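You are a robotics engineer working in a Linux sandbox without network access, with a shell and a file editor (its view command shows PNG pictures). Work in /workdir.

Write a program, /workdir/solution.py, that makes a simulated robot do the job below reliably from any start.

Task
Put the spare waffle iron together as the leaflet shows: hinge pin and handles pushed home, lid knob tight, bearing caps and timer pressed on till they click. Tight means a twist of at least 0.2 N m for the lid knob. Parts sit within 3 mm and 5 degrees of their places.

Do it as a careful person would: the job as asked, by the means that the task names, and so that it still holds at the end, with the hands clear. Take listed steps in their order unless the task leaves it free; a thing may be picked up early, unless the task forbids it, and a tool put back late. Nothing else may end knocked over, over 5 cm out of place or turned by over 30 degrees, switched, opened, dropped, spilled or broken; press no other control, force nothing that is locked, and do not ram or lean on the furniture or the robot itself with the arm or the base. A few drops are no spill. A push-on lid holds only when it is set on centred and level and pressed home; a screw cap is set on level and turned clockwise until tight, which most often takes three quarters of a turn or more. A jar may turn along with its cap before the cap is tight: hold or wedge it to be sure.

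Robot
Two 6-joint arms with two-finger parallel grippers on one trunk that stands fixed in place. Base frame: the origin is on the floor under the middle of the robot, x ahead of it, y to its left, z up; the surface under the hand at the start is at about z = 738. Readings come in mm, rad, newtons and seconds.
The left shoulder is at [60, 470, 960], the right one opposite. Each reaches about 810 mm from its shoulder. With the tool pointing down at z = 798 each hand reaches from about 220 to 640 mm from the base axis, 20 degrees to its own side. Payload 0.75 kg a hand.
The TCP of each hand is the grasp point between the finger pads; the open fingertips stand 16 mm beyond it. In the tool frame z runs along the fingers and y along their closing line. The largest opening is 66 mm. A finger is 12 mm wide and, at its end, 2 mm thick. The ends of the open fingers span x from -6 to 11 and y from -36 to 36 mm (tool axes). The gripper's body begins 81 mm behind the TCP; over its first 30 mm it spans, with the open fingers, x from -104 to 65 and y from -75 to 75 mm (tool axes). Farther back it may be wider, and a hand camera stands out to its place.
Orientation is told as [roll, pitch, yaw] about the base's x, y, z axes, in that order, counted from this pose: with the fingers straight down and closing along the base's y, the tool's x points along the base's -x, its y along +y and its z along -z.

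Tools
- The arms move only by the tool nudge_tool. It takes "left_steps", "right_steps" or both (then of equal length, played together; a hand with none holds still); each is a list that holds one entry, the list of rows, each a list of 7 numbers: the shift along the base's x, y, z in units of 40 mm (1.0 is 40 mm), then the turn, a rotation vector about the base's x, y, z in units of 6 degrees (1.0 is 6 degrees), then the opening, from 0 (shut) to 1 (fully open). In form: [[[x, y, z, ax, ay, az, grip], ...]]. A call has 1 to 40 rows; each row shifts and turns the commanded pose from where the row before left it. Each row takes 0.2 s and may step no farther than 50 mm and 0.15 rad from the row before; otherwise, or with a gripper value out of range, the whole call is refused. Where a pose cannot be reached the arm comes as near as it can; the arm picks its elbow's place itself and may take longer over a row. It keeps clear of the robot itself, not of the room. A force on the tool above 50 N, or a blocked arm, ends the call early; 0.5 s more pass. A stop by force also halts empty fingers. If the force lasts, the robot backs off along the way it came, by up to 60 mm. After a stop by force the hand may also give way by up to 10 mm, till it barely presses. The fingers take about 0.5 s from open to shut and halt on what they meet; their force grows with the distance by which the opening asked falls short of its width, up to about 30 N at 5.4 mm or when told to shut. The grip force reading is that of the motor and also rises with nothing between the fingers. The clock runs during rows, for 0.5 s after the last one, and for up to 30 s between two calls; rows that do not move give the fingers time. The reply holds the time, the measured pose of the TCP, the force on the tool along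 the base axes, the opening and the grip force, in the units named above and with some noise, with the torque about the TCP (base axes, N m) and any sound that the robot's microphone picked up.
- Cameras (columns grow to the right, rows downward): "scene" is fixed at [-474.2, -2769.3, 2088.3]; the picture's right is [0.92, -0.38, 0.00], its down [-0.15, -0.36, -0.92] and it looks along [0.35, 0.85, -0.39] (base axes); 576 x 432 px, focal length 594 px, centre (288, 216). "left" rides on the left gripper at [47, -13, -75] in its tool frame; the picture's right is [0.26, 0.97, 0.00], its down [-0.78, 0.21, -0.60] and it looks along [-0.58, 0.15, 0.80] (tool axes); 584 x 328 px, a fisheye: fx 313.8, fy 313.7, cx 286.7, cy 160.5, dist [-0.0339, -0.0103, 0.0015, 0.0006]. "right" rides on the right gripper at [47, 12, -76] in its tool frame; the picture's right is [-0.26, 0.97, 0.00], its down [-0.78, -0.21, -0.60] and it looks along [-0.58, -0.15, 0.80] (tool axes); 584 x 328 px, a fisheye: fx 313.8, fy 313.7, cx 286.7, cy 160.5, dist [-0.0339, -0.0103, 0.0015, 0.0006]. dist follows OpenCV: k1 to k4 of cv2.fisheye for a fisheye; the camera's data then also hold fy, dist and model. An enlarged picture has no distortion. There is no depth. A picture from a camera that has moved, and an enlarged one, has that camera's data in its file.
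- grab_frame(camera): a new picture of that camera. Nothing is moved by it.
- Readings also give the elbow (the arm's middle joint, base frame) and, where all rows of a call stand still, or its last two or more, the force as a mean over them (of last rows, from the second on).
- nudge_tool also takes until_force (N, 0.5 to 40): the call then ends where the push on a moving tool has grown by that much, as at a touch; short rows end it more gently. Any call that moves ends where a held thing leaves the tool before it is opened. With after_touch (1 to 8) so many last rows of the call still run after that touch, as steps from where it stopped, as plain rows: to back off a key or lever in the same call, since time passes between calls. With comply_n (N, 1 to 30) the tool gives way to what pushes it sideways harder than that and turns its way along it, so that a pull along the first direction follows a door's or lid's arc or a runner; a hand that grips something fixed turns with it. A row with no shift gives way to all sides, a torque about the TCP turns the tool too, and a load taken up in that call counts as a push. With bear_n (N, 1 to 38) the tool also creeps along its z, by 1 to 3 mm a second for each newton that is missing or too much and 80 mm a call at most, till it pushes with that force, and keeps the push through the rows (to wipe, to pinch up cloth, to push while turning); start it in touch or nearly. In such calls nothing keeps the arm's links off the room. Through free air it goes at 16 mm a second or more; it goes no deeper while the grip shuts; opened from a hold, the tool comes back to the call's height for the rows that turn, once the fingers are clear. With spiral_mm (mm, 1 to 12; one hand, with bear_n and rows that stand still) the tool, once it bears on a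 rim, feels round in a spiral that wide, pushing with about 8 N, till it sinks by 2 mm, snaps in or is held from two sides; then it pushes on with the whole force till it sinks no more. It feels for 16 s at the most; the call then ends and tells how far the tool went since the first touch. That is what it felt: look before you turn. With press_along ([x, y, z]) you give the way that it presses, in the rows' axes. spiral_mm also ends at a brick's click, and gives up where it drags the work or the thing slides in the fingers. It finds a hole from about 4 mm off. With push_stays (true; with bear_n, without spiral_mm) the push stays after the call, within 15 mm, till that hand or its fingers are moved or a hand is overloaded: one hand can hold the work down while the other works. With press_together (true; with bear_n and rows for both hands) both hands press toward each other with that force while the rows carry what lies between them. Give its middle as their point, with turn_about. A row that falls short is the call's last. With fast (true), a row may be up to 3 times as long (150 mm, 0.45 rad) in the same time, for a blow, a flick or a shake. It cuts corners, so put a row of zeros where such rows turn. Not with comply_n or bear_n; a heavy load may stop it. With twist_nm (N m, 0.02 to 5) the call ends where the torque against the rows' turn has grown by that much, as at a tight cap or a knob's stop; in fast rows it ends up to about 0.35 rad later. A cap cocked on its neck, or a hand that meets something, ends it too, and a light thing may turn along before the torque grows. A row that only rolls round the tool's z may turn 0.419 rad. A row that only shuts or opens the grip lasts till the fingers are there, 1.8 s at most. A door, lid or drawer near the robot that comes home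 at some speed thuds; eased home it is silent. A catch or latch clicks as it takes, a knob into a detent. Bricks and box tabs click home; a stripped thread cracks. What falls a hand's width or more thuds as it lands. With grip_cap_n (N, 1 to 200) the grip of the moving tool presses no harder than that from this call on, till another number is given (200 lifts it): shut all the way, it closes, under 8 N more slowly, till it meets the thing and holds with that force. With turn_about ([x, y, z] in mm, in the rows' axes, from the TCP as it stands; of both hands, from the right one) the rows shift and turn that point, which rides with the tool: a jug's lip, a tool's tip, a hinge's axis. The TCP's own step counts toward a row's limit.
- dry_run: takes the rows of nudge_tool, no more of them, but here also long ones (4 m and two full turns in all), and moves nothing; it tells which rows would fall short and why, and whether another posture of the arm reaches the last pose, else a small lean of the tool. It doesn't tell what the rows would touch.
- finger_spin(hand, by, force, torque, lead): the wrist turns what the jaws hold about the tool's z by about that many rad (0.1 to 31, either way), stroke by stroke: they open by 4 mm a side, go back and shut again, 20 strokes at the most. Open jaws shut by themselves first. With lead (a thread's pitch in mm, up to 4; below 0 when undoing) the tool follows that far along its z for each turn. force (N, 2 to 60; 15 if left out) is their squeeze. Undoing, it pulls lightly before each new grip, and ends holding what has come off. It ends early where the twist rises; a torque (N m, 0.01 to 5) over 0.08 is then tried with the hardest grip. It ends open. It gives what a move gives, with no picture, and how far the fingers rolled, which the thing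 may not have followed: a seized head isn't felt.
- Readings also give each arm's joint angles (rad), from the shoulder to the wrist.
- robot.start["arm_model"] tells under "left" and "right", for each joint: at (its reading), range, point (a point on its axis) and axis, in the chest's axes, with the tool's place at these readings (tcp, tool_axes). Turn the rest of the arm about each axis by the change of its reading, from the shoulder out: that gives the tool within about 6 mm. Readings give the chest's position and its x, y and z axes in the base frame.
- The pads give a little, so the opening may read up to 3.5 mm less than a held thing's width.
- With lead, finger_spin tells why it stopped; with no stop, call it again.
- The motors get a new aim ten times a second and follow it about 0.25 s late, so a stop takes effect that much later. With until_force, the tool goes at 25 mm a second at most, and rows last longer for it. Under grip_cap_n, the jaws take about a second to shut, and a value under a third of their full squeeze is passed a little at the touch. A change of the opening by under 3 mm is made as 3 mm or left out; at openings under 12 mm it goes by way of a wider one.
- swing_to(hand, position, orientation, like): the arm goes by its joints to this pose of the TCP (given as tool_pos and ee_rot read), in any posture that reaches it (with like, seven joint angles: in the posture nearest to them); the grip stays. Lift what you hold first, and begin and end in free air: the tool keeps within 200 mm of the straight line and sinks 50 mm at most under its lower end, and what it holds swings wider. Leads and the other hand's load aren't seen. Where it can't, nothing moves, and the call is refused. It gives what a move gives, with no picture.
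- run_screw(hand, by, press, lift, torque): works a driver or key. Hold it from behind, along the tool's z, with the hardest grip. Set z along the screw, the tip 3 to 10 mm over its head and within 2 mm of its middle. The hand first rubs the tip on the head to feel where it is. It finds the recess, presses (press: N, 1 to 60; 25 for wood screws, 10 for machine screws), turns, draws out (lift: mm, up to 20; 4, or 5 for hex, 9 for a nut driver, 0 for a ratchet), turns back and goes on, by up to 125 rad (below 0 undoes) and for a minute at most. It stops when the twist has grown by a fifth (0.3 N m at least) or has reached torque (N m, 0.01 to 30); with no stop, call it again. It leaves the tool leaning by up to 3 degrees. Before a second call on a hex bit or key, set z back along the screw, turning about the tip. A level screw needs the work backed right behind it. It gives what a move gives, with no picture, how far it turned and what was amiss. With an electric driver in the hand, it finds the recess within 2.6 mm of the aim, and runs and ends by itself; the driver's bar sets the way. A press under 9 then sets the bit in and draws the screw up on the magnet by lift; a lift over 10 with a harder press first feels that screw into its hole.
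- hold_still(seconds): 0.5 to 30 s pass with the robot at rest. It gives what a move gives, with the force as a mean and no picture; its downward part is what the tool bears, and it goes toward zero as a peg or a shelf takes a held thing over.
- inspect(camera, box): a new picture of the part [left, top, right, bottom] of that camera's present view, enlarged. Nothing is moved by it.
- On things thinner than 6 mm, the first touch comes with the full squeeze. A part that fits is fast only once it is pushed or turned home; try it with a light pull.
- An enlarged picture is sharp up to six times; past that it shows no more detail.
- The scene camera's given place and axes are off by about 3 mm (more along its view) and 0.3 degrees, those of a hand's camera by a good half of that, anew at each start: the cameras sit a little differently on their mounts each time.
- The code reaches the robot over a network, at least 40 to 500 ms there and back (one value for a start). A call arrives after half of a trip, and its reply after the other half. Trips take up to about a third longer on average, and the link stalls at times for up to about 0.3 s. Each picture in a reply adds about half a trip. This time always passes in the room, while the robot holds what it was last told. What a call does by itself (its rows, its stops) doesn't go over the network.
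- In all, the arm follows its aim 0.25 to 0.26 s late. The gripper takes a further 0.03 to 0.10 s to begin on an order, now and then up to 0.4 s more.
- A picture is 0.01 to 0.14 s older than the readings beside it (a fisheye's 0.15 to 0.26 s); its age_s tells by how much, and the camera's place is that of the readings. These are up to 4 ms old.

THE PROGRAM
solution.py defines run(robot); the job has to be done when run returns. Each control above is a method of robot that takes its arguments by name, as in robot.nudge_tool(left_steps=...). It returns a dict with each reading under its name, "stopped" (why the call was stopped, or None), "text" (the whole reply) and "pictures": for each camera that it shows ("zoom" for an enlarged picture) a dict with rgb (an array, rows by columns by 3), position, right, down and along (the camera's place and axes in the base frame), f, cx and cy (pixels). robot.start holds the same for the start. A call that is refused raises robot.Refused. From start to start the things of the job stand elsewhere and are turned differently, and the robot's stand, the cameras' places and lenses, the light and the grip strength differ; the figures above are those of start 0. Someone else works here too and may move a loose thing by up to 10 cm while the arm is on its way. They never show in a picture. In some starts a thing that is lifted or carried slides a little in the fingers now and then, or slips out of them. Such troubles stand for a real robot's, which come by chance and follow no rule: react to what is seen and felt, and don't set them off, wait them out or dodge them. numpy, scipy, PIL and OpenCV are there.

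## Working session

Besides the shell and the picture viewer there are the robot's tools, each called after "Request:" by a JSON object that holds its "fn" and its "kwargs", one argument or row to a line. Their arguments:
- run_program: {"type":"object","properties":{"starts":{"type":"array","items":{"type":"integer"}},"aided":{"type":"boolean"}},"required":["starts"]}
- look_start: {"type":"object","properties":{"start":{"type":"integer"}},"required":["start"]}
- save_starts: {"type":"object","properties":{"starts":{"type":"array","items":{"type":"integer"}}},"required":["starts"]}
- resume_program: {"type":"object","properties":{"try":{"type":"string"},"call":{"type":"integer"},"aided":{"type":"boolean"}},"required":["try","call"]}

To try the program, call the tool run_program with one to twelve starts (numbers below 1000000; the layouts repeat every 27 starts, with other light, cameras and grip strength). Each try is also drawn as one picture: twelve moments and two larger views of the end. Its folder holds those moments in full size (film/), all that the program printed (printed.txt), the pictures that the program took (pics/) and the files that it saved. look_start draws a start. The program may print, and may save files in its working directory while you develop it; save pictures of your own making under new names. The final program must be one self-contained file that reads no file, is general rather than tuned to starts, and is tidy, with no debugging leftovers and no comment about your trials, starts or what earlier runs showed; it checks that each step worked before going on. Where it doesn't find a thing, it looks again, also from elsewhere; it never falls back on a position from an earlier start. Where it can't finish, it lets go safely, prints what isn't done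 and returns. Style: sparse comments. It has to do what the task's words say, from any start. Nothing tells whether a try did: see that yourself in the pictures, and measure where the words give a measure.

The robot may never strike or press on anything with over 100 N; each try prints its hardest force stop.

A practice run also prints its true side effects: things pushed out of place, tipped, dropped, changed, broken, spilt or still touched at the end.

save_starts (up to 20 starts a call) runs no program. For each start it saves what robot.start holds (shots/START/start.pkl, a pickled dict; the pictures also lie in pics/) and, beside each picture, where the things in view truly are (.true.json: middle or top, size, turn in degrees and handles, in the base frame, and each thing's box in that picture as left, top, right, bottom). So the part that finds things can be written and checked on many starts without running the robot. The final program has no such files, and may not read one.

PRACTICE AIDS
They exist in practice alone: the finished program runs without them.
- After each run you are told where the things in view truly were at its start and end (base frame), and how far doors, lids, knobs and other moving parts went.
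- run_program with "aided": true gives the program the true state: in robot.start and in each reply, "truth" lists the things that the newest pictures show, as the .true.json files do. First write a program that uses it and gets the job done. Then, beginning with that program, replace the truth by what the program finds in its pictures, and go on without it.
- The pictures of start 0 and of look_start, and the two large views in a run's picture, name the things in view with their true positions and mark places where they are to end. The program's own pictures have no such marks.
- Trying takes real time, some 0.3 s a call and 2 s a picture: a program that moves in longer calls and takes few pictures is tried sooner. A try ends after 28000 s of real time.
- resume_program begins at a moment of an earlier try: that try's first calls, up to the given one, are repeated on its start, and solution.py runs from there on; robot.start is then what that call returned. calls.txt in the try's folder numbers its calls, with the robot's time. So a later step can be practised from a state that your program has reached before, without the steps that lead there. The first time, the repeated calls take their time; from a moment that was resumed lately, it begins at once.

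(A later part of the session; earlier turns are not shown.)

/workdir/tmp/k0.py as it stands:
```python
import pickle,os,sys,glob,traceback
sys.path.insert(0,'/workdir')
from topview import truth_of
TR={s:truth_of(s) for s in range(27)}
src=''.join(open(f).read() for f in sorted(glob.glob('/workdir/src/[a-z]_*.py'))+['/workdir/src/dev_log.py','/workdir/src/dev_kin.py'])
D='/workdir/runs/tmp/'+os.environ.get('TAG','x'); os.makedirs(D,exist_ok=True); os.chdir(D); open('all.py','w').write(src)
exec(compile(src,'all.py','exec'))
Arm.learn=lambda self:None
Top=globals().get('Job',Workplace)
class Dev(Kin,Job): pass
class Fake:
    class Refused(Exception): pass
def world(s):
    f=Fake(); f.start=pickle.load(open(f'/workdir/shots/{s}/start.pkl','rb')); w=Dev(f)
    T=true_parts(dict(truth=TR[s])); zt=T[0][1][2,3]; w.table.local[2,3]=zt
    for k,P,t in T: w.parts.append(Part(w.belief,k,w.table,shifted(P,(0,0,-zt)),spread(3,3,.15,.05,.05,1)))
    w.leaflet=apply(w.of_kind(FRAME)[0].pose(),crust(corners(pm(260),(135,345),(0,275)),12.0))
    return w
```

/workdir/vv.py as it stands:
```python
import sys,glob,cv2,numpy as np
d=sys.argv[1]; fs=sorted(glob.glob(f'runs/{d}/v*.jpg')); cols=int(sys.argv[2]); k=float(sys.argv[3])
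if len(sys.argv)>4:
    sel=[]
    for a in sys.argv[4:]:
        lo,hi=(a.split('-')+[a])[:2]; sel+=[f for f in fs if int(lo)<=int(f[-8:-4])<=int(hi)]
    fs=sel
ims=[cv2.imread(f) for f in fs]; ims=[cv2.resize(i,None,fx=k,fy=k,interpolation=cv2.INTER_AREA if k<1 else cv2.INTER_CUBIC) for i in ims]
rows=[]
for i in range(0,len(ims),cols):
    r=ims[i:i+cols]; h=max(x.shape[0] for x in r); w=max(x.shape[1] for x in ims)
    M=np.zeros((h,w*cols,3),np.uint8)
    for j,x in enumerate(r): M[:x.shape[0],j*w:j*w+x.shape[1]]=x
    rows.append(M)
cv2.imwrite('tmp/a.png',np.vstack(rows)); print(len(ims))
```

```bash
cd /workdir && sed -n 1040,1185p runs/068_start1052/out.txt | cut -c1-220
```

```text
    v867 l bossed grid   ok  m0.59 n296 s 4.4 d(0.7 -0.4 -0.7 | -0.1 -0.1 -0.1) err [ 1.07 -6.51  0.01] -0.0
   REPORT c867 bossed grid vs seat (-0.6 0.8 0.3 | -0.3 0.5 -0.0) truth [398.0, -127.0, 900.0] z[872.0, 929.0] yaw -131.0 tilt 0
#### attempt done=9 lid c867 t1823 cpu173
## saved s9 867
== take lid right c867 r 362 tilt 0 slant 0
    v869 r lid           ok  m0.69 n342 s 3.4 d(1.2 0.1 0.8 | 0.1 0.1 0.1) err [-5.44 -7.83 -0.73] -0.9
    v869 r hinge pin     ok  m0.71 n 37 s 2.4 d(0.6 0.1 0.2 | -0.0 -0.0 0.3) err [-8.57 -8.13 -0.45] -0.7
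    v869 r handle        ok  m0.76 n 53 s 0.8 d(-0.1 -0.1 -0.5 | -0.1 0.0 0.0) err [ -3.7  -11.9   -0.66] -1.0
    v869 r timer         ok  m0.75 n 93 s 3.2 d(-0.4 -0.0 -0.6 | 0.0 0.1 -0.0) err [-10.96  -7.62  -0.54] -0.9
    v869 r lid knob      ok  m0.79 n 59 s 1.8 d(-0.1 -0.4 -0.2 | 0.0 -0.0 -0.3) err [ -5.27 -10.19  -0.59] 0.0
      adv c873 r F0.0 left 0.7 off (-1.2 0.1 0.7 | 0.3 0.2 -0.2) w51.0 f[-1.  1.  4.] dq[ 0.3  0.7  0.3 -0.4 -0.3  0.7]
      wide v876 r lid           near 0.75 n245 far 0.75 n245 gain 0.00 d(0.0 -0.0 0.0 | 0.0 0.0 0.0)
    v876 r lid           ok  m0.75 n245 s 0.8 d(0.4 0.1 0.1 | 0.7 -0.1 0.3) err [-6.   -7.36  1.72] -0.6
   held w35.6 (-1.1 -0.2 0.5 | 0.1 -0.9 -0.3)
   !! call 877 nudge_tool {'stopped': 'stopped in row 5 (right hand): the held thing left the tool; the commanded pose is now the measured one'}
TROUBLE c877 Trouble('the lid slipped out') | <lambda> do_step fit_lid install line_up make_way travel send send
LOST c877 lid
    v880 r frame         ok  m0.57 n161 s 9.2 d(-2.8 2.1 -1.1 | 0.0 -0.1 -0.4) err [ 2.09 -3.21 -0.69] -1.1
    v880 r housing       ok  m0.73 n208 s 5.6 d(2.1 -0.6 0.1 | 0.2 0.1 -0.1) err [ 2.06 -5.2  -0.34] -1.2
    v880 r bossed grid   ok  m0.61 n196 s 1.9 d(-0.3 -0.8 0.3 | 0.2 0.1 0.1) err [ 1.85 -6.32 -0.05] -0.0
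    v880 r drip pan      ok  m0.81 n149 s24.3 d(-2.4 1.6 0.5 | 0.1 -0.5 -1.0) err [ 1.01 -5.58 -1.35] -1.1
    v880 r bearing cap   ok  m0.73 n 87 s 5.2 d(-0.4 -1.2 -0.2 | 0.3 -0.3 0.6) err [-1.7  -5.26 -0.2 ] -1.7
    v880 r eared grid    BAD m0.76 n 95 s87.7 d(1.9 -2.2 0.8 | 0.1 1.6 -1.6) err [ 1.79 -5.8   0.83] -1.0
    v880 r bearing cap   ok  m0.65 n 36 s 4.9 d(-0.1 -0.2 -0.2 | 0.0 -0.0 0.4) err [ 5.32 -5.66 -0.28] -0.8
    v880 r handle        ok  m0.89 n 21 s 1.7 d(0.8 -0.3 0.0 | -0.0 0.0 0.1) err [-2.67 -5.14 -0.11] -1.1
=== look right [ 393. -619.  765.] turn 0 c880 cpu 177 ['lid']
    v882 r housing       ok  m0.71 n 66 s 2.9 d(-0.6 0.5 0.9 | 0.0 0.1 0.0) err [ 1.96 -5.57 -0.25] -1.2
    v882 r frame         ok  m0.64 n 91 s15.6 d(2.3 0.5 -1.2 | 0.1 -0.1 0.0) err [ 1.54 -5.39 -0.67] -1.2
    v882 r bossed grid   ok  m0.86 n 19 s 1.8 d(0.2 -0.2 -0.3 | 0.1 0.1 0.0) err [ 1.84 -6.78  0.06] -0.0
    v882 r hinge pin     ok  m0.61 n 41 s 2.3 d(-0.2 0.4 -0.4 | 0.0 0.0 -0.3) err [-8.44 -8.18 -0.36] -0.9
    v882 r handle        ok  m0.73 n 63 s 2.9 d(-0.2 -0.4 0.0 | 0.2 -0.2 -0.6) err [-2.81 -5.26  0.09] -1.5
    v882 r handle        ok  m0.81 n 44 s 1.0 d(-0.1 -0.4 -0.4 | -0.0 0.0 -0.0) err [ -3.75 -11.92  -0.61] -1.1
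    v882 r bearing cap   ok  m0.74 n 58 s 1.8 d(-0.1 -0.2 -0.3 | 0.1 -0.1 0.1) err [-1.56 -5.58 -0.17] -1.6
    v882 r lid knob      ok  m0.86 n 31 s 0.0 d(-0.1 -0.0 -0.0 | -0.0 0.0 0.0) err [ -5.27 -10.2   -0.57] 0.0
      try v882 lid           r0.79 GOOD m0.65 n155 s 0.8 tint 1.00 sh[0.73 1.   0.72 0.47] f[0.62 0.62 0.71 0.86] at [ 389. -575.]  true lid 10 mm -1 deg
      try v882 lid           r0.57 no   m0.55 n129 s 6.1 tint 1.00 sh[0.79 0.67 0.98 1.  ] f[0.25 0.47 0.7  0.62] at [ 270. -860.]  true timer 98 mm 180 deg
      try v882 lid           r0.40 no   m0.50 n154 s 0.6 tint 1.00 sh[1.   1.   0.5  0.52] f[0.52 0.51 0.3  0.26] at [ 388. -572.]  true lid 8 mm 180 deg
      try v882 lid           r0.39 no   m0.38 n120 s 2.4 tint 1.00 sh[0.12 1.   1.   0.7 ] f[0.34 0.31 0.54 0.54] at [ 263. -864.]  true timer 105 mm -86 deg
    v882 r lid           ok  m0.65 n155 s 0.8 d(2.6 1.5 0.9 | 3.8 -2.2 -1.3) err [-5.56 -7.71  1.2 ] -0.7
=== look right [ 378. -635.  769.] turn 0 c882 cpu 178 []
    v884 r housing       ok  m0.74 n 63 s 3.1 d(-0.2 -0.5 0.6 | 0.1 0.1 0.1) err [ 1.96 -5.72 -0.12] -1.2
    v884 r frame         ok  m0.68 n 73 s 6.5 d(0.1 0.2 -0.5 | -0.0 -0.0 -0.1) err [ 1.61 -5.49 -0.67] -1.2
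    v884 r drip pan      ok  m0.83 n 20 s14.8 d(-0.3 1.4 -0.7 | 0.4 -0.3 -0.2) err [ 1.06 -6.22 -1.41] -1.3
    v884 r hinge pin     ok  m0.59 n 44 s 4.4 d(-0.0 0.2 -0.2 | 0.0 0.0 -0.4) err [-8.35 -8.14 -0.36] -1.1
    v884 r handle        ok  m0.82 n 66 s 0.6 d(0.2 -0.3 0.0 | -0.1 0.1 -0.0) err [-2.82 -5.23  0.13] -1.5
    v884 r handle        ok  m0.78 n 24 s 1.9 d(0.3 -0.4 -0.2 | -0.0 0.0 -0.1) err [ -3.76 -11.96  -0.62] -1.1
    v884 r bearing cap   ok  m0.66 n 60 s 1.4 d(-0.1 -0.1 -0.2 | 0.1 -0.1 0.1) err [-1.63 -5.54 -0.19] -1.6
    v884 r lid knob      ok  m0.85 n 33 s 0.3 d(-0.1 -0.0 -0.1 | -0.0 0.0 -0.0) err [ -5.3  -10.2   -0.57] -0.0
    v884 r lid           ok  m0.68 n165 s 2.9 d(0.5 -0.3 2.2 | 0.6 -0.4 -0.2) err [-5.72 -8.    2.49] -0.9
== take timer right c887 r 442 tilt 0 slant 0
    v889 r timer         ok  m0.79 n128 s 2.8 d(0.1 -0.2 0.3 | 0.0 -0.0 0.2) err [-11.07  -7.76  -0.51] -0.6
    v889 r lid           ok  m0.89 n 36 s 4.2 d(-0.4 0.6 -1.8 | 0.1 1.3 0.3) err [-5.22 -7.79  1.02] -0.5
      adv c893 r F0.0 left -0.7 off (-1.8 1.0 -0.7 | 0.3 0.4 -0.1) w52.1 f[-4.  6.  4.] dq[ 0.1  0.8 -0.1  0.3 -0.3 -0.2]
      wide v896 r timer         near 0.57 n220 far 0.58 n220 gain 0.01 d(-0.0 0.1 0.1 | 0.2 0.0 -0.0)
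    v896 r timer         ok  m0.59 n221 s 3.9 d(-0.9 -0.3 1.0 | 0.8 -0.7 -0.6) err [-10.91  -7.7    0.92] -0.1
   held w35.1 (-0.4 -0.4 -1.4 | -0.8 -0.9 0.4)
      wide v898 r timer         near 0.57 n224 far 0.58 n224 gain 0.01 d(-0.0 0.3 0.3 | 0.8 -2.2 0.2)
    v898 r timer         ok  m0.58 n225 s 1.0 d(-0.0 0.2 0.2 | 0.3 1.5 -0.7) err [-5.2  -9.72  1.51] -0.9
      adv c900 r F0.0 left 4.2 off (-0.8 -0.2 4.2 | 0.1 0.0 -0.1) w35.1 f[2. 0. 2.] dq[ 0.2  0.8  0.2 -0.2 -0.1 -0.1]
      adv c901 r F0.0 left 2.0 off (-1.5 -0.4 2.0 | 0.1 0.3 -0.0) w35.1 f[-9. -1.  7.] dq[ 0.2  1.1 -0.3 -0.2 -0.5  0.1]
      adv c902 r F0.0 left 1.8 off (-1.2 -0.3 1.8 | 0.1 0.2 0.2) w35.1 f[-15.  -0.  10.] dq[ 0.3  1.2 -0.5 -0.2 -0.5  0.6]
      adv c903 r F2.0 left 1.9 off (-0.9 0.0 1.9 | 0.1 0.2 0.3) w35.1 f[-8. -1. 12.] dq[ 0.2  1.4 -0.4 -0.3 -0.4  0.6]
      adv c904 r F4.7 left 1.8 off (-0.6 0.1 1.8 | 0.0 0.2 0.3) w35.1 f[-12.   0.  16.] dq[ 0.2  1.6 -0.2 -0.2 -0.5  0.5]
      adv c905 r F6.0 left 1.7 off (-0.4 0.1 1.7 | 0.0 0.2 0.3) w35.1 f[-6. -1. 16.] dq[ 0.2  1.7 -0.  -0.2 -0.5  0.5]
    v910 r timer         ok  m0.58 n203 s 2.5 d(0.7 -0.2 0.2 | 0.0 0.0 -0.7) err [-4.33 -9.76 -0.6 ] -1.8
    v910 r lid           BAD m0.09 n 70 s 2.1 d(0.2 0.9 -0.2 | 0.1 -0.1 -0.1) err [  19.6  -181.22    1.01] -70.5
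    v910 r handle        ok  m0.75 n107 s 2.2 d(0.2 0.1 0.2 | 0.0 -0.0 0.0) err [ -3.78 -11.97  -0.63] -1.1
    v910 r lid knob      ok  m0.76 n 62 s 3.3 d(-0.6 -0.4 0.3 | -0.0 -0.0 0.2) err [ -5.43 -10.24  -0.55] -0.0
== take lid right c910 r 358 tilt 5 slant 0
    v912 r lid           BAD m0.16 n340 s 7.3 d(5.0 -2.4 -0.6 | -0.2 -0.6 0.6) err [  19.58 -181.25    1.03] -70.5
    v912 r lid           BAD m0.16 n335 s 5.5 d(12.2 -4.5 -0.8 | 0.8 0.1 7.5) err [  19.58 -181.25    1.03] -70.5
    v912 r lid           BAD m0.17 n338 s 4.5 d(5.7 0.3 -1.2 | -0.9 0.0 4.7) err [  19.58 -181.25    1.03] -70.5
LOST c912 lid
TROUBLE c912 Trouble('the lid is not where it was') | <lambda> do_step fit_lid install fetch take take reach_for sight
    v914 r frame         ok  m0.65 n177 s 1.8 d(1.9 -0.6 -0.2 | -0.0 -0.0 0.5) err [ 0.86 -7.11 -0.67] -0.7
    v914 r housing       ok  m0.67 n192 s 7.7 d(-1.1 1.0 -0.5 | -0.5 -0.1 -0.4) err [ 1.87 -6.76 -0.06] -1.0
    v914 r drip pan      ok  m0.74 n164 s 6.5 d(-0.4 0.9 -0.0 | 0.1 -0.1 -0.4) err [ 0.45 -7.84 -1.43] -1.4
    v914 r bossed grid   ok  m0.58 n187 s 2.2 d(-0.4 -0.2 0.6 | 0.2 -0.2 0.0) err [ 1.45 -7.81  0.28] -0.0
    v914 r bearing cap   ok  m0.70 n 88 s 2.3 d(0.6 -0.4 0.0 | -0.2 -0.0 -0.1) err [-1.16 -6.76 -0.1 ] -1.4
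    v914 r handle        ok  m0.89 n 63 s 1.2 d(0.2 -0.1 -0.2 | 0.2 0.2 -0.3) err [-2.28 -6.42  0.19] -1.4
    v914 r eared grid    BAD m0.77 n 82 s57.4 d(1.1 -1.7 -0.1 | 0.0 2.2 -1.5) err [ 1.55 -7.02  1.03] -0.8
    v914 r bearing cap   ok  m0.68 n 31 s11.2 d(-0.2 -1.2 0.1 | 0.2 -0.2 0.2) err [ 5.03 -7.62 -0.2 ] -0.5
=== look right [ 378. -636.  767.] turn 0 c914 cpu 183 ['lid']
    v916 r housing       ok  m0.70 n 66 s 2.4 d(-0.7 -0.6 0.8 | 0.0 0.1 0.1) err [ 1.69 -6.53 -0.03] -1.1
    v916 r frame         ok  m0.56 n 81 s 9.2 d(1.6 0.0 -0.9 | 0.0 -0.1 -0.1) err [ 1.17 -7.16 -0.63] -1.1
    v916 r drip pan      ok  m0.53 n 15 s 3.3 d(-0.3 0.3 -0.4 | 0.1 -0.1 -0.0) err [ 0.22 -7.97 -1.46] -1.4
    v916 r bossed grid   ok  m0.79 n 17 s 0.8 d(0.1 -0.1 -0.2 | 0.0 0.1 0.0) err [ 1.47 -7.68  0.25] -0.0
    v916 r hinge pin     ok  m0.64 n 41 s 1.9 d(0.1 0.1 -0.0 | 0.0 -0.0 -0.3) err [-8.36 -8.11 -0.29] -1.2
    v916 r handle        ok  m0.75 n 62 s 4.5 d(-0.4 -0.5 0.2 | 0.0 -0.3 -0.2) err [-2.98 -6.15  0.52] -1.7
    v916 r bearing cap   ok  m0.68 n 57 s 1.1 d(0.1 0.1 -0.1 | 0.1 -0.0 0.0) err [-1.74 -6.79 -0.  ] -1.5
    v916 r timer         ok  m0.71 n 41 s 0.5 d(-0.2 -0.0 -0.1 | 0.0 0.0 0.1) err [-4.18 -9.74 -0.56] -1.7
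    v916 r lid knob      ok  m0.86 n 31 s 0.1 d(-0.0 -0.1 -0.0 | -0.0 0.0 0.0) err [ -5.44 -10.27  -0.52] -0.0
      try v916 lid           r0.58 no   m0.53 n138 s 1.3 tint 1.00 sh[0.69 0.75 1.   1.  ] f[0.24 0.36 0.73 0.64] at [ 267. -839.]  true hinge pin 222 mm 89 deg
      try v916 lid           r0.57 no   m0.53 n142 s 2.0 tint 1.00 sh[0.71 0.94 1.   1.  ] f[0.32 0.33 0.7  0.62] at [ 267. -785.]  true hinge pin 196 mm 89 deg
=== look right [ 400. -560.  742.] turn 0 c916 cpu 185 ['lid']
    v918 r housing       ok  m0.67 n 50 s 3.0 d(-0.8 -0.2 0.7 | -0.0 0.0 0.0) err [ 1.58 -6.33  0.05] -1.1
    v918 r frame         ok  m0.54 n147 s 8.7 d(-0.0 1.5 -0.3 | 0.1 -0.0 -0.4) err [ 1.29 -6.94 -0.66] -1.1
    v918 r drip pan      ok  m0.85 n 78 s 4.9 d(-0.2 1.3 -0.0 | -0.0 -0.0 0.2) err [ 0.03 -7.79 -1.44] -1.4
    v918 r bossed grid   BAD m0.40 n 21 s 0.0 d(0.0 -0.0 -0.0 | 0.0 -0.0 -0.0) err [ 1.53 -7.37  0.24] 0.0
    v918 r hinge pin     ok  m0.50 n 23 s12.6 d(1.8 0.1 0.8 | -0.0 -0.1 -0.2) err [-8.24 -8.11 -0.29] -1.4
    v918 r handle        ok  m0.81 n 47 s 4.0 d(0.1 -0.9 -0.8 | -0.1 0.0 -0.1) err [ -3.86 -12.    -0.55] -1.1
    v918 r bearing cap   ok  m0.59 n 15 s 1.5 d(0.2 -0.0 0.0 | -0.0 -0.0 0.0) err [-1.65 -6.41  0.04] -1.5
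    v918 r timer         ok  m0.60 n 59 s 0.6 d(0.1 0.2 0.1 | 0.0 -0.0 -0.0) err [-4.19 -9.63 -0.53] -1.8
    v918 r lid knob      ok  m0.85 n 34 s 1.2 d(-0.2 -0.3 -0.1 | -0.0 0.0 -0.0) err [ -5.5  -10.26  -0.51] -0.0
      try v918 lid           r0.93 GOOD m0.78 n173 s 1.0 tint 1.00 sh[0.6  0.54 0.94 0.7 ] f[0.73 0.74 0.82 0.87] at [ 366. -400.]  true lid 7 mm -1 deg
      try v918 lid           r0.62 no   m0.60 n177 s 1.1 tint 1.00 sh[0.72 0.88 0.19 0.3 ] f[0.61 0.57 0.83 0.56] at [ 366. -400.]  true lid 7 mm -176 deg
    v918 r lid           ok  m0.78 n173 s 1.0 d(-2.1 -0.6 3.2 | 4.5 -1.3 -0.5) err [-3.89 -5.87  3.48] -0.9
=== look right [ 419. -431.  770.] turn 0 c918 cpu 185 []
    v920 r frame         ok  m0.57 n149 s 4.2 d(1.0 0.5 -0.9 | -0.0 -0.0 -0.1) err [ 1.17 -6.95 -0.61] -1.1
    v920 r drip pan      ok  m0.77 n 46 s 3.9 d(0.0 0.6 -0.1 | -0.0 0.0 0.2) err [-0.13 -7.79 -1.42] -1.4
    v920 r hinge pin     ok  m0.64 n 38 s 3.8 d(0.5 0.5 -0.5 | 0.1 -0.0 -0.2) err [-8.17 -8.04 -0.27] -1.5
    v920 r handle        ok  m0.86 n 78 s 2.0 d(-0.0 0.0 0.0 | 0.1 0.2 0.3) err [-2.93 -5.99  0.57] -1.5
    v920 r handle        ok  m0.81 n 44 s 1.8 d(0.4 -0.5 0.0 | -0.0 -0.0 -0.1) err [ -3.91 -12.02  -0.56] -1.1
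    v920 r timer         ok  m0.68 n 46 s 1.1 d(0.3 -0.1 0.1 | -0.0 -0.0 -0.2) err [-4.13 -9.65 -0.53] -1.9
    v920 r lid knob      ok  m0.85 n 31 s 0.1 d(0.0 -0.1 0.0 | -0.0 0.0 -0.0) err [ -5.53 -10.25  -0.51] 0.0
    v920 r lid           ok  m0.70 n163 s 9.4 d(-0.4 0.5 0.7 | -1.6 0.1 -0.3) err [-4.1  -5.75  3.65] -1.1
== take timer right c921 r 470 tilt 0 slant 0
    v923 r timer         ok  m0.72 n137 s 3.2 d(-0.4 0.0 0.3 | 0.0 0.0 0.1) err [-4.44 -9.64 -0.48] -1.8
    v923 r lid           ok  m0.89 n 81 s 3.1 d(-0.4 0.7 -0.6 | -0.1 0.5 -0.1) err [-4.18 -5.57  3.16] -1.0
    v923 r handle        ok  m0.75 n109 s 3.0 d(0.4 0.1 0.4 | 0.0 -0.1 0.0) err [ -3.92 -12.04  -0.54] -1.1
    v923 r lid knob      ok  m0.76 n 65 s 2.3 d(-0.4 -0.3 0.3 | -0.0 -0.0 0.3) err [ -5.59 -10.27  -0.47] 0.0
      adv c927 r F0.0 left 0.5 off (0.2 -1.2 0.5 | -0.1 0.0 -0.3) w52.1 f[-7.  1.  3.] dq[ 0.1  0.8  0.   0.2 -0.3  0. ]
      wide v930 r timer         near 0.59 n220 far 0.61 n219 gain 0.02 d(-0.0 0.2 0.3 | 0.7 -0.6 -0.1)
    v930 r timer         ok  m0.61 n220 s 2.9 d(-0.6 -0.1 0.6 | 1.1 -1.1 -0.4) err [-5.29 -9.73  0.91] 0.2
   held w35.1 (1.4 -0.2 0.0 | -1.0 -0.9 0.3)
   !! call 931 nudge_tool {'heard': 'thud'}
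      wide v932 r timer         near 0.82 n226 far 0.82 n226 gain 0.01 d(-0.0 0.0 0.1 | 0.0 0.1 -0.1)
    v932 r timer         ok  m0.82 n226 s 1.2 d(-0.1 0.1 0.8 | 0.2 1.3 -0.8) err [-10.05  -7.67   1.74] -0.8
      adv c934 r F0.0 left 3.8 off (-0.5 0.0 3.8 | -0.3 -0.2 -0.2) w35.1 f[ 1. -1.  3.] dq[-0.1  0.9  0.2  0.3  0.3 -0.6]
      adv c935 r F0.0 left 1.6 off (-0.0 0.3 1.6 | -0.1 -0.1 0.2) w35.1 f[-7.  7.  8.] dq[-0.   1.2 -0.2  0.2 -0.2 -0.2]
      adv c936 r F0.0 left 1.6 off (0.1 0.2 1.6 | -0.1 -0.1 0.2) w35.1 f[-8.  7.  8.] dq[-0.1  1.2 -0.1  0.1 -0.2  0.1]
      adv c937 r F2.0 left 1.6 off (0.3 0.1 1.6 | -0.1 -0.2 0.4) w35.1 f[-3.  3. 11.] dq[-0.1  1.3  0.1 -0.  -0.2  0.4]
      adv c938 r F4.7 left 1.4 off (0.4 -0.0 1.4 | -0.1 -0.3 0.5) w35.1 f[-4.  4. 12.] dq[-0.1  1.6  0.1 -0.2 -0.   0.5]
      adv c939 r F6.0 left 1.3 off (0.4 -0.1 1.3 | 0.0 -0.1 0.3) w35.1 f[-6.  5. 15.] dq[-0.1  1.6  0.4 -0.2 -0.4  0.3]
    v944 r timer         ok  m0.72 n207 s 3.1 d(-0.2 0.1 0.3 | 0.0 -0.0 -0.1) err [-9.41 -8.31 -0.53] -1.1
    v944 r hinge pin     ok  m0.77 n 71 s 3.8 d(-0.1 0.6 0.1 | -0.0 -0.0 0.3) err [-8.24 -7.87 -0.23] -1.4
== take lid right c944 r 354 tilt 13 slant 0
    v946 r lid           BAD m0.13 n359 s 2.5 d(-2.0 -0.9 0.3 | 0.1 0.4 2.7) err [665.16  66.73 756.04] 150.0
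    v946 r lid           BAD m0.14 n280 s11.9 d(-10.4 -14.0 2.5 | -0.2 -0.5 -16.7) err [665.16  66.73 756.04] 150.0
    v946 r lid           BAD m0.15 n348 s 6.0 d(-2.9 -46.1 3.4 | -0.2 -0.5 -8.6) err [665.16  66.73 756.04] 150.0
LOST c946 lid
TROUBLE c946 Trouble('the lid is not where it was') | <lambda> do_step fit_lid install fetch take take reach_for sight
    v949 r frame         ok  m0.64 n174 s 2.6 d(0.0 1.2 -0.2 | 0.1 -0.0 -0.1) err [ 1.83 -7.05 -0.59] -1.1
    v949 r housing       ok  m0.71 n206 s 2.6 d(0.0 -0.7 -0.2 | 0.1 0.0 -0.1) err [ 1.75 -6.28  0.07] -1.1
    v949 r bossed grid   ok  m0.61 n200 s 2.0 d(-0.6 -0.3 0.2 | -0.0 -0.1 0.1) err [ 1.27 -7.11  0.3 ] -0.0
    v949 r drip pan      ok  m0.74 n155 s 3.0 d(0.1 0.3 0.3 | -0.0 -0.3 -0.3) err [-0.18 -7.68 -1.34] -1.7
```

```bash
cd /workdir && cat src/h_world.py
```

```text
# ---------------------------------------------------------------- moving and looking

class Trouble(Exception):
    """A step that did not work."""


class Missing(Trouble):
    """A part that is nowhere to be seen."""


class Part(Body):
    def __init__(self, belief, kind, parent, local, cov):
        super().__init__(belief, parent, local, cov, kind.shape)
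        self.kind, self.fitted, self.trust, self.sense, self.rested = kind, False, 1, 0.0, local

    def centre(self):
        return apply(self.pose(), self.shape.middle)

    def rides_on(self, body):
        return self.parent is body or (isinstance(self.parent, Part) and self.parent.rides_on(body))


def alike(kind, T):
    """All poses in which a part looks as at T."""
    turns = kind.turns or 24
    return [T @ flat(0, 0, 0, 2 * np.pi * k / turns) for k in range(turns)]


def seen_from(T, cov):
    """A covariance given at the pose T of a body's axes, in the body's own axes."""
    return adjoint(T) @ cov @ adjoint(T).T


def lying(local, shift, turn):
    return seen_from(pose(R=local[:3, :3].T), spread(shift, shift, 0.15, 0.05, 0.05, turn))


class Room:
    """What one arm and its load have to keep clear of."""

    def __init__(self, world, arm, partner=True, without=()):
        self.arm, self.floor, self.partner = arm, world.table.local[2, 3], partner
        other = world.other(arm)
        things = [apply(p.pose(), p.kind.skin) for p in world.parts if not p.rides_on(arm) and p not in without]
        self.things = cKDTree(np.vstack([world.leaflet] + things), balanced_tree=False)
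        self.other_hand = cKDTree(apply(other.pose(), hand_points(other.width)))
        self.other_limbs = cKDTree(other.limbs())

    def from_partner(self, q, P=None):
        P, limbs = apply(self.arm.pose(q), hand_points(66))[::3] if P is None else P, self.arm.limbs(q)
        return min(nearest(self.other_hand, P, 65).min() - 25, nearest(self.other_limbs, P, 110).min() - 70,
                   nearest(self.other_hand, limbs, 110).min() - 70, nearest(self.other_limbs, limbs, 150).min() - 110)

    def clearance(self, q, width, load=None):
        """How far the arm at q stays from everything, up to 40 mm; load is points in the tool's axes."""
        P = hand_points(width)
        slack = np.clip(-0.12 * (P[:, 2] + 15), 0, 9)
        if load is not None:
            P, slack = np.vstack([P, load]), np.r_[slack, np.minimum(0.08 * np.linalg.norm(load, axis=1), 12)]
        P = apply(self.arm.pose(q), P)
        apart = np.min([nearest(self.things, P, 50), P[:, 2] - self.floor, from_platform(P)], axis=0) - slack
        return min(self.from_partner(q, P[::3]) if self.partner else 40, apart.min(),
                   nearest(self.things, self.arm.limbs(q), 90).min() - 50, 40)


def nearest(tree, points, most):
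    return tree.query(points, distance_upper_bound=most)[0]


class Rig:
    """The robot with what it knows of the table."""

    def __init__(self, robot):
        self.robot, self.belief = robot, Belief()
        self.left, self.right = self.arms = [Arm(hand, robot.start, self.belief) for hand in SIDE]
        self.table = Body(self.belief, None, flat(0, 0, 740), spread(0, 0, 7, 0, 0, 0))
        self.parts, self.lost, self.dropped, self.leaflet = [], [], [], np.zeros((1, 3))
        self.clicks = self.pops = self.tries = 0

    def other(self, arm):
        return self.right if arm is self.left else self.left

    def note(self, reply):
        for arm in self.arms:
            arm.note(reply)
        self.reply = reply
        heard = str(reply.get("heard"))
        self.clicks += heard.count("snap") + heard.count("click")
        self.pops += heard.count("pop")
        return reply

    def send(self, plans, **how):
        """Plays rows for one or both arms; False if they were cut short."""
        count = max(len(rows) for rows in plans.values())
        for arm in plans:
            self.get_in_step(arm)
        for first in range(0, count, 40):
            steps = {arm.hand + "_steps": [(rows + arm.still(count - len(rows)))[first:first + 40]]
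                     for arm, rows in plans.items()}
            reply = self.note(self.robot.nudge_tool(**steps, **how))
            if reply["stopped"] or any("out of reach" in key for key in reply):
                for arm in self.arms:
                    arm.lose_track()
                for arm in self.arms:
                    if arm.held and "left the tool" in str(reply["stopped"]) and f"{arm.hand} hand" in reply["stopped"]:
                        arm.slipped = True
                        raise Trouble(f"the {arm.held.kind.name} slipped out")
                return False
        return True

    def get_in_step(self, arm):
        """Rows count from the robot's own aim; a swing on the spot makes that known again."""
        T, arm.astray = arm.astray, None
        if T is not None:
            try:
                self.note(self.robot.swing_to(
                    hand=arm.hand, position=T[:3, 3].tolist(), like=np.insert(arm.q, 2, 0).tolist(),
                    orientation=Rotation.from_matrix(T[:3, :3] @ DOWN).as_euler("xyz").tolist()))
            except self.robot.Refused:
                arm.astray = arm.command

    def set_grip(self, arm, width):
        arm.grip = float(np.clip(width / 66, 0, 1))
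        self.send({arm: arm.still(4)})

    def line(self, arm, A, B, step):
        far, turned = gap(A, B)
        n = int(max(far / step, turned * 300 / step)) + 1
        path = [arm.joints(blend(A, B, (k + 1) / n), 0.0) for k in range(n)]
        return None if any(q is None for q in path) else path

    def glide(self, arm, T, step=12.0, **how):
        """A straight move of the tool."""
        path = None if T is None else self.line(arm, arm.pose(), T, step)
        if path is None:
            raise Trouble(f"the {arm.hand} hand does not reach")
        free = self.send({arm: arm.rows(path) + arm.still(2)}, **how)
        if free and arm.touching is None:
            arm.learn()
        return free

    def play(self, arm, poses, push=(0, 0, 0)):
        """Goes through some poses, a row for each, with a steady push."""
        path = [arm.joints(T, 0.0) for T in poses]
        if any(q is None for q in path):
            raise Trouble(f"the {arm.hand} hand does not reach")
        arm.pushing = vec(*push)
        self.send({arm: arm.rows(path, [arm.pushing] * len(path)) + arm.still(1)})

    def settle(self, arm, goal, within=0.8, tries=4):
        """Repeats small moves till the tool is at the pose that goal() gives."""
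        for _ in range(tries):
            far, turned = gap(arm.pose(), goal())
            if far < within and turned < within * DEG:
                break
            self.glide(arm, goal(), 6.0)

    def load_of(self, arm):
        carried = [apply(inv(arm.pose()) @ p.pose(), p.kind.coarse) for p in self.parts if p.rides_on(arm)]
        return thinned(np.vstack(carried), 12.0) if carried else None

    def raised(self, arm, T, height):
        """A pose above T, drawn in towards the shoulder as far as it has to be."""
        return next((B for B in (shifted(T, height * EZ + arm.inward(T) * d) for d in range(0, 200, 20))
                     if arm.joints(B) is not None), None)

    def climb(self, arm, q, aside, height, step):
        """Legs that lead from q a step aside and then straight up; None if they are out of reach."""
        legs, A = [], arm.pose(q)
        for shift, up in ((aside, min(height, 25) * (any(aside) and not aside[2])), (0 * aside, height)):
            if any(shift) or up:
                B = self.raised(arm, shifted(A, shift), up)
                legs.append(None if B is None else self.line(arm, A, B, step))
                if legs[-1] is None:
                    return None
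                A = B
        return legs

    def cross(self, arm, a, b, bow, step):
        """A leg from a to b by the joints, bowed in towards the shoulder; None if it is out of reach."""
        count = int(max(np.abs(b - a) * (650, 650, 500, 300, 300, 270) + 2 * bow) / step) + 1
        if not bow:
            return list(np.linspace(a, b, count + 1)[1:])
        middle, angle = (a + b) / 2, np.linspace(0, np.pi, count + 1)[1:, None]
        via = arm.joints(shifted(arm.pose(middle), bow * arm.inward(arm.pose(middle))))
        return None if via is None else list(middle + np.cos(angle) * (a - middle) + np.sin(angle) * (via - middle))

    def route(self, arm, q, room):
        """Legs of a way to q: up, across by the joints and down, with a step aside where that is needed."""
        load, step = self.load_of(arm), 34.0 if arm.held is None else 24.0
        width, dice, heights = max(arm.width, 66 * arm.grip), self.belief.dice, (0, 50, 110, 180, 260)
        ends = [(arm.pose(e)[:3, 3], min(room.clearance(e, width, load), 26) - 2) for e in (arm.q, q)]
        bows = (0, 70, 140) if arm.held and np.linalg.norm(ends[0][0] - ends[1][0]) > 250 else (0,)
        ways = [(-back * arm.pose()[:3, 2], a, bow, 0 * EZ, b) for back in (0, 35)
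                for a, b in sorted(((a, b) for a in heights for b in heights), key=sum) for bow in bows]
        ways += [(vec(*dice.randn(2), 0) * (50 + k / 2), dice.choice(heights), dice.choice(bows),
                  vec(*dice.randn(2), 0) * 70 * (k % 3 == 2), dice.choice(heights)) for k in range(240)]
        best, strength = (-99, None), max(STRENGTH, arm.effort(arm.q, arm.borne))
        for aside, up, bow, beside, down in ways:
            rise, fall = self.climb(arm, arm.q, aside, up, 0.7 * step), self.climb(arm, q, beside, down, 0.7 * step)
            if rise is None or fall is None:
                continue
            fall = sum(fall, [q])[::-1]
            legs = rise + [self.cross(arm, rise[-1][-1] if rise else arm.q, fall[0], bow, step), fall[1:]]
            if legs[-2] is None:
                continue
            path = sum(legs, [])
            worst = min([0] + [10 * (strength - arm.effort(p, arm.borne))
                               for before, p in zip([arm.q] + path, path) if arm.borne and p[1] < before[1]])
            for p in path[2::4] + path[::4] + path[1::2]:
                if worst < best[0]:
                    break
                need = min([26] + [c + 0.18 * np.linalg.norm(arm.pose(p)[:3, 3] - at) for at, c in ends])
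                worst = min(worst, (room.clearance(p, width, load) - need) / (2 + 0.45 * max(need, 0)))
            if worst > best[0]:
                best = worst, legs
            if best[0] > -0.25 * any(aside) - 0.01:
                break
        return best[1] if best[0] > -1 - 0.3 * self.tries else None

    def travel(self, arm, T):
        q = arm.joints(T)
        legs = None if q is None else self.route(arm, q, Room(self, arm))
        if legs is None:
            raise Trouble(f"no free way for the {arm.hand} hand")
        arm.watched = None
        rows = sum((arm.rows(leg) + arm.still(2) for leg in legs if leg), [])
        if not self.send({arm: rows}) or arm.force[2] > 18 or gap(arm.pose(), T)[0] > 50:
            arm.lose_track()
            self.get_in_step(arm)
            raise Trouble(f"the {arm.hand} hand was stopped on its way")
        arm.learn()

    def rest(self, arm):
        T = pose((280, 480 * SIDE[arm.hand], 1030), DOWN)
        if arm.touching is None and gap(arm.pose(), T)[0] > 40:
            self.travel(arm, T)

    def viewpoints(self, arm, target, distance, steepness, pixel=(290, 115)):
        """Reachable tool poses that show the target from the given steepness, the handiest first."""
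        ray = arm.eye.local[:3, :3] @ arm.lens.T[:3, :3].T @ arm.lens.rays(pixel)
        side = unit(np.cross(ray, EX))
        M = np.array([ray, side, np.cross(ray, side)])
        outward, found = np.arctan2(*(target - shoulder(arm.hand))[1::-1]), []
        for elevation in steepness:
            for bearing in outward + np.arange(-90, 91, 15) * DEG:
                for roll in (0, -0.5, 0.5):
                    R = rz(bearing) @ ry(elevation * DEG) @ rx(roll) @ M
                    T = pose(target - R @ (ray * distance + arm.eye.local[:3, 3]), R)
                    q = arm.joints(T, 0.12)
                    if q is not None and from_platform(np.linspace(target, target - R @ ray * distance, 20)).min() > 30:
                        found.append((abs(q[3]) + 0.5 * abs(q[5]) + 0.015 * abs(elevation - steepness[0]), T))
        return [T for _, T in sorted(found, key=lambda f: f[0])]

    def go_to_any(self, arm, poses):
        room = Room(self, arm)
        for T in poses:
            if room.clearance(arm.joints(T), 66, self.load_of(arm)) > 25:
                try:
                    self.travel(arm, T)
                    return True
                except Trouble:
                    pass
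        return False

    def picture(self, arm, at=None, size=None):
        """A view of the hand's camera; if a point is given, enlarged to so many mm around it."""
        limit, half = vec(*arm.lens.rgb.shape[1::-1]), np.inf
        if at is not None:
            P = apply(inv(arm.eye.pose()), at)
            half = max(size / 2 * arm.lens.f[0] / np.linalg.norm(P), 45)
        if half > 0.7 * limit[1]:
            pic = self.robot.grab_frame(camera=arm.hand)["pictures"][arm.hand]
        else:
            half = min(half, limit[1] / 2)
            middle = np.clip(arm.lens.pixels(P), half, limit - half)
            box = np.r_[middle - half, middle + half].astype(int).tolist()
            pic = self.robot.inspect(camera=arm.hand, box=box)["pictures"]["zoom"]
        view = View(pic)
        view.arm = arm
        arm.mask(view)
        return view

    def pictures(self, arms, at, size):
        """Views of a point by those hands that have it before their cameras."""
        for arm in arms:
            P = apply(inv(arm.eye.pose()), at)
            off = np.abs(arm.lens.pixels(P) - arm.lens.c) - 0.3 * size * arm.lens.f[0] / np.linalg.norm(P)
            if np.all(off < arm.lens.c) and np.linalg.norm(P) < 700:
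                yield self.picture(arm, at, size)

    def in_the_way(self, view, part):
        back, other = inv(view.arm.eye.pose()), self.other(view.arm)
        sight = unit(apply(back, part.centre()))
        near = [(p.shape, back @ p.pose()) for p in self.parts if p is not part and np.linalg.norm(
            np.cross(sight, apply(back, p.centre()))) < p.shape.size + part.shape.size]
        return near + [(hand_shape(other.width), back @ other.pose())]

    def expect(self, view, part):
        C, _, S = self.belief.relative(view.arm.eye, part)
        return Fit(view, part.shape, C, S, self.in_the_way(view, part))

    def measure(self, view, part, least=0.41):
        """Fits a part to a view and takes that in; None if the view does not show enough of it."""
        fit = self.expect(view, part)
        if fit.trace().weight.sum() < 14:
            return None
        fit = fit.best(self.belief.dice)
        good = bool(fit.shown > 12 and fit.match - 0.006 * fit.strain > least and fit.strain < 35)
        if good:
            self.belief.take(view.arm.eye, part, fit)
        self.record(view, part, fit, good)
        return good

    def record(self, view, part, fit, good):
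        pass

    def search(self, view, parts, loosen, leeways=(3, 8)):
        """Measures parts; if none of them fits, again with the leeway that loosen gives."""
        results = [self.measure(view, p) for p in parts]
        if any(results) or all(r is None for r in results):
            return any(results)
        kept = self.belief.P.copy()
        for much in leeways:
            loosen(much)
            if any([self.measure(view, p, 0.46 + 0.004 * much) for p in parts]):
                return True
        self.belief.P = kept
        return False

    def unsettle(self, much=1.0):
        """A touch may have shifted the work, and its parts within their play."""
        play = {FRAME: spread(1, 1, 0.02, 0.01, 0.01, 0.4) * much ** 2, HOUSING: spread(0.5, 0.1, 0.1, 0.2, 0.03, 0.03),
                LID: seen_from(pose((-116, 0, 10)), spread(0.3, 0.3, 0.1, 0.1, 0.05, 0.5))}
        for part in self.parts:
            if part.fitted:
                part.loosen(play.get(part.kind, spread(0.2, 0.2, 0.1, 0.2, 0.2, 0.3)))

    def measure_work(self, view, but=None, leeways=(3, 8)):
        """Measures what is built so far, beginning with the parts that show most."""
        shown = {p: self.expect(view, p).trace(2000).weight.sum() for p in self.parts if p.fitted and p is not but}
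        built = sorted((p for p in shown if shown[p] >= 14), key=lambda p: -shown[p])
        seen = self.search(view, built[:2], self.unsettle, leeways)
        return any([self.measure(view, p) for p in built[2:]]) or seen

    def lose(self, part):
        self.parts.remove(part)
        self.lost.append(part)
        self.dropped += [part.kind] * (part.parent is not self.table)
        part.fitted = False
        return Trouble(f"the {part.kind.name} is not where it was")

    def calibrate_mount(self, arm):
        for width in (40, 66):
            self.set_grip(arm, width)
            view = self.picture(arm, arm.pose()[:3, 3], 95)
            view.free = view.rgb.max(2) > 0
            C, _, S = self.belief.relative(arm.eye, arm.fingers)
            fit = Fit(view, finger_edges(arm.width), C, S).best(self.belief.dice)
            if fit.match > 0.45:
                self.belief.take(arm.eye, arm.fingers, fit)
            self.record(view, arm.fingers, fit, fit.match > 0.45)
```

```bash
cd /workdir && rm -f tmp/a.png; python vv.py 068_start1052 3 0.8 884 889 896 898 910 920 923 930 932; cat tmp/c6.py; cat tmp/st.py
```

```text
9
exec(open('/workdir/tmp/st.py').read())
import sys
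for run,a,b in (('068_start1029',789,797),('068_start1052',874,881)):
    w=state(run,'s9')
    print(run,'lid',show(w.lid.pose()),'low',apply(w.axes,(*w.low,0)).round(),'high',apply(w.axes,(*w.high,0)).round())
    for m in pickle.load(open(f'/workdir/runs/{run}/moves.pkl','rb')):
        if a<=m['n']<=b and m['hand']=='right': print(m['n'],show(w.right.pose(m['q'])@pose(R=DOWN)),m['q'].round(2))
exec(open('/workdir/tmp/k0.py').read())
import io, base64, zlib
def state(run, name):
    f = sorted(glob.glob(f'/workdir/runs/{run}/state_{name}_*.pkl'), key=lambda f: int(f[:-4].split('_')[-1]))[-1]
    r = Fake(); r.start = {}
    return load_state(Full, r, base64.b64encode(zlib.compress(open(f,'rb').read(),1)), 0)
```

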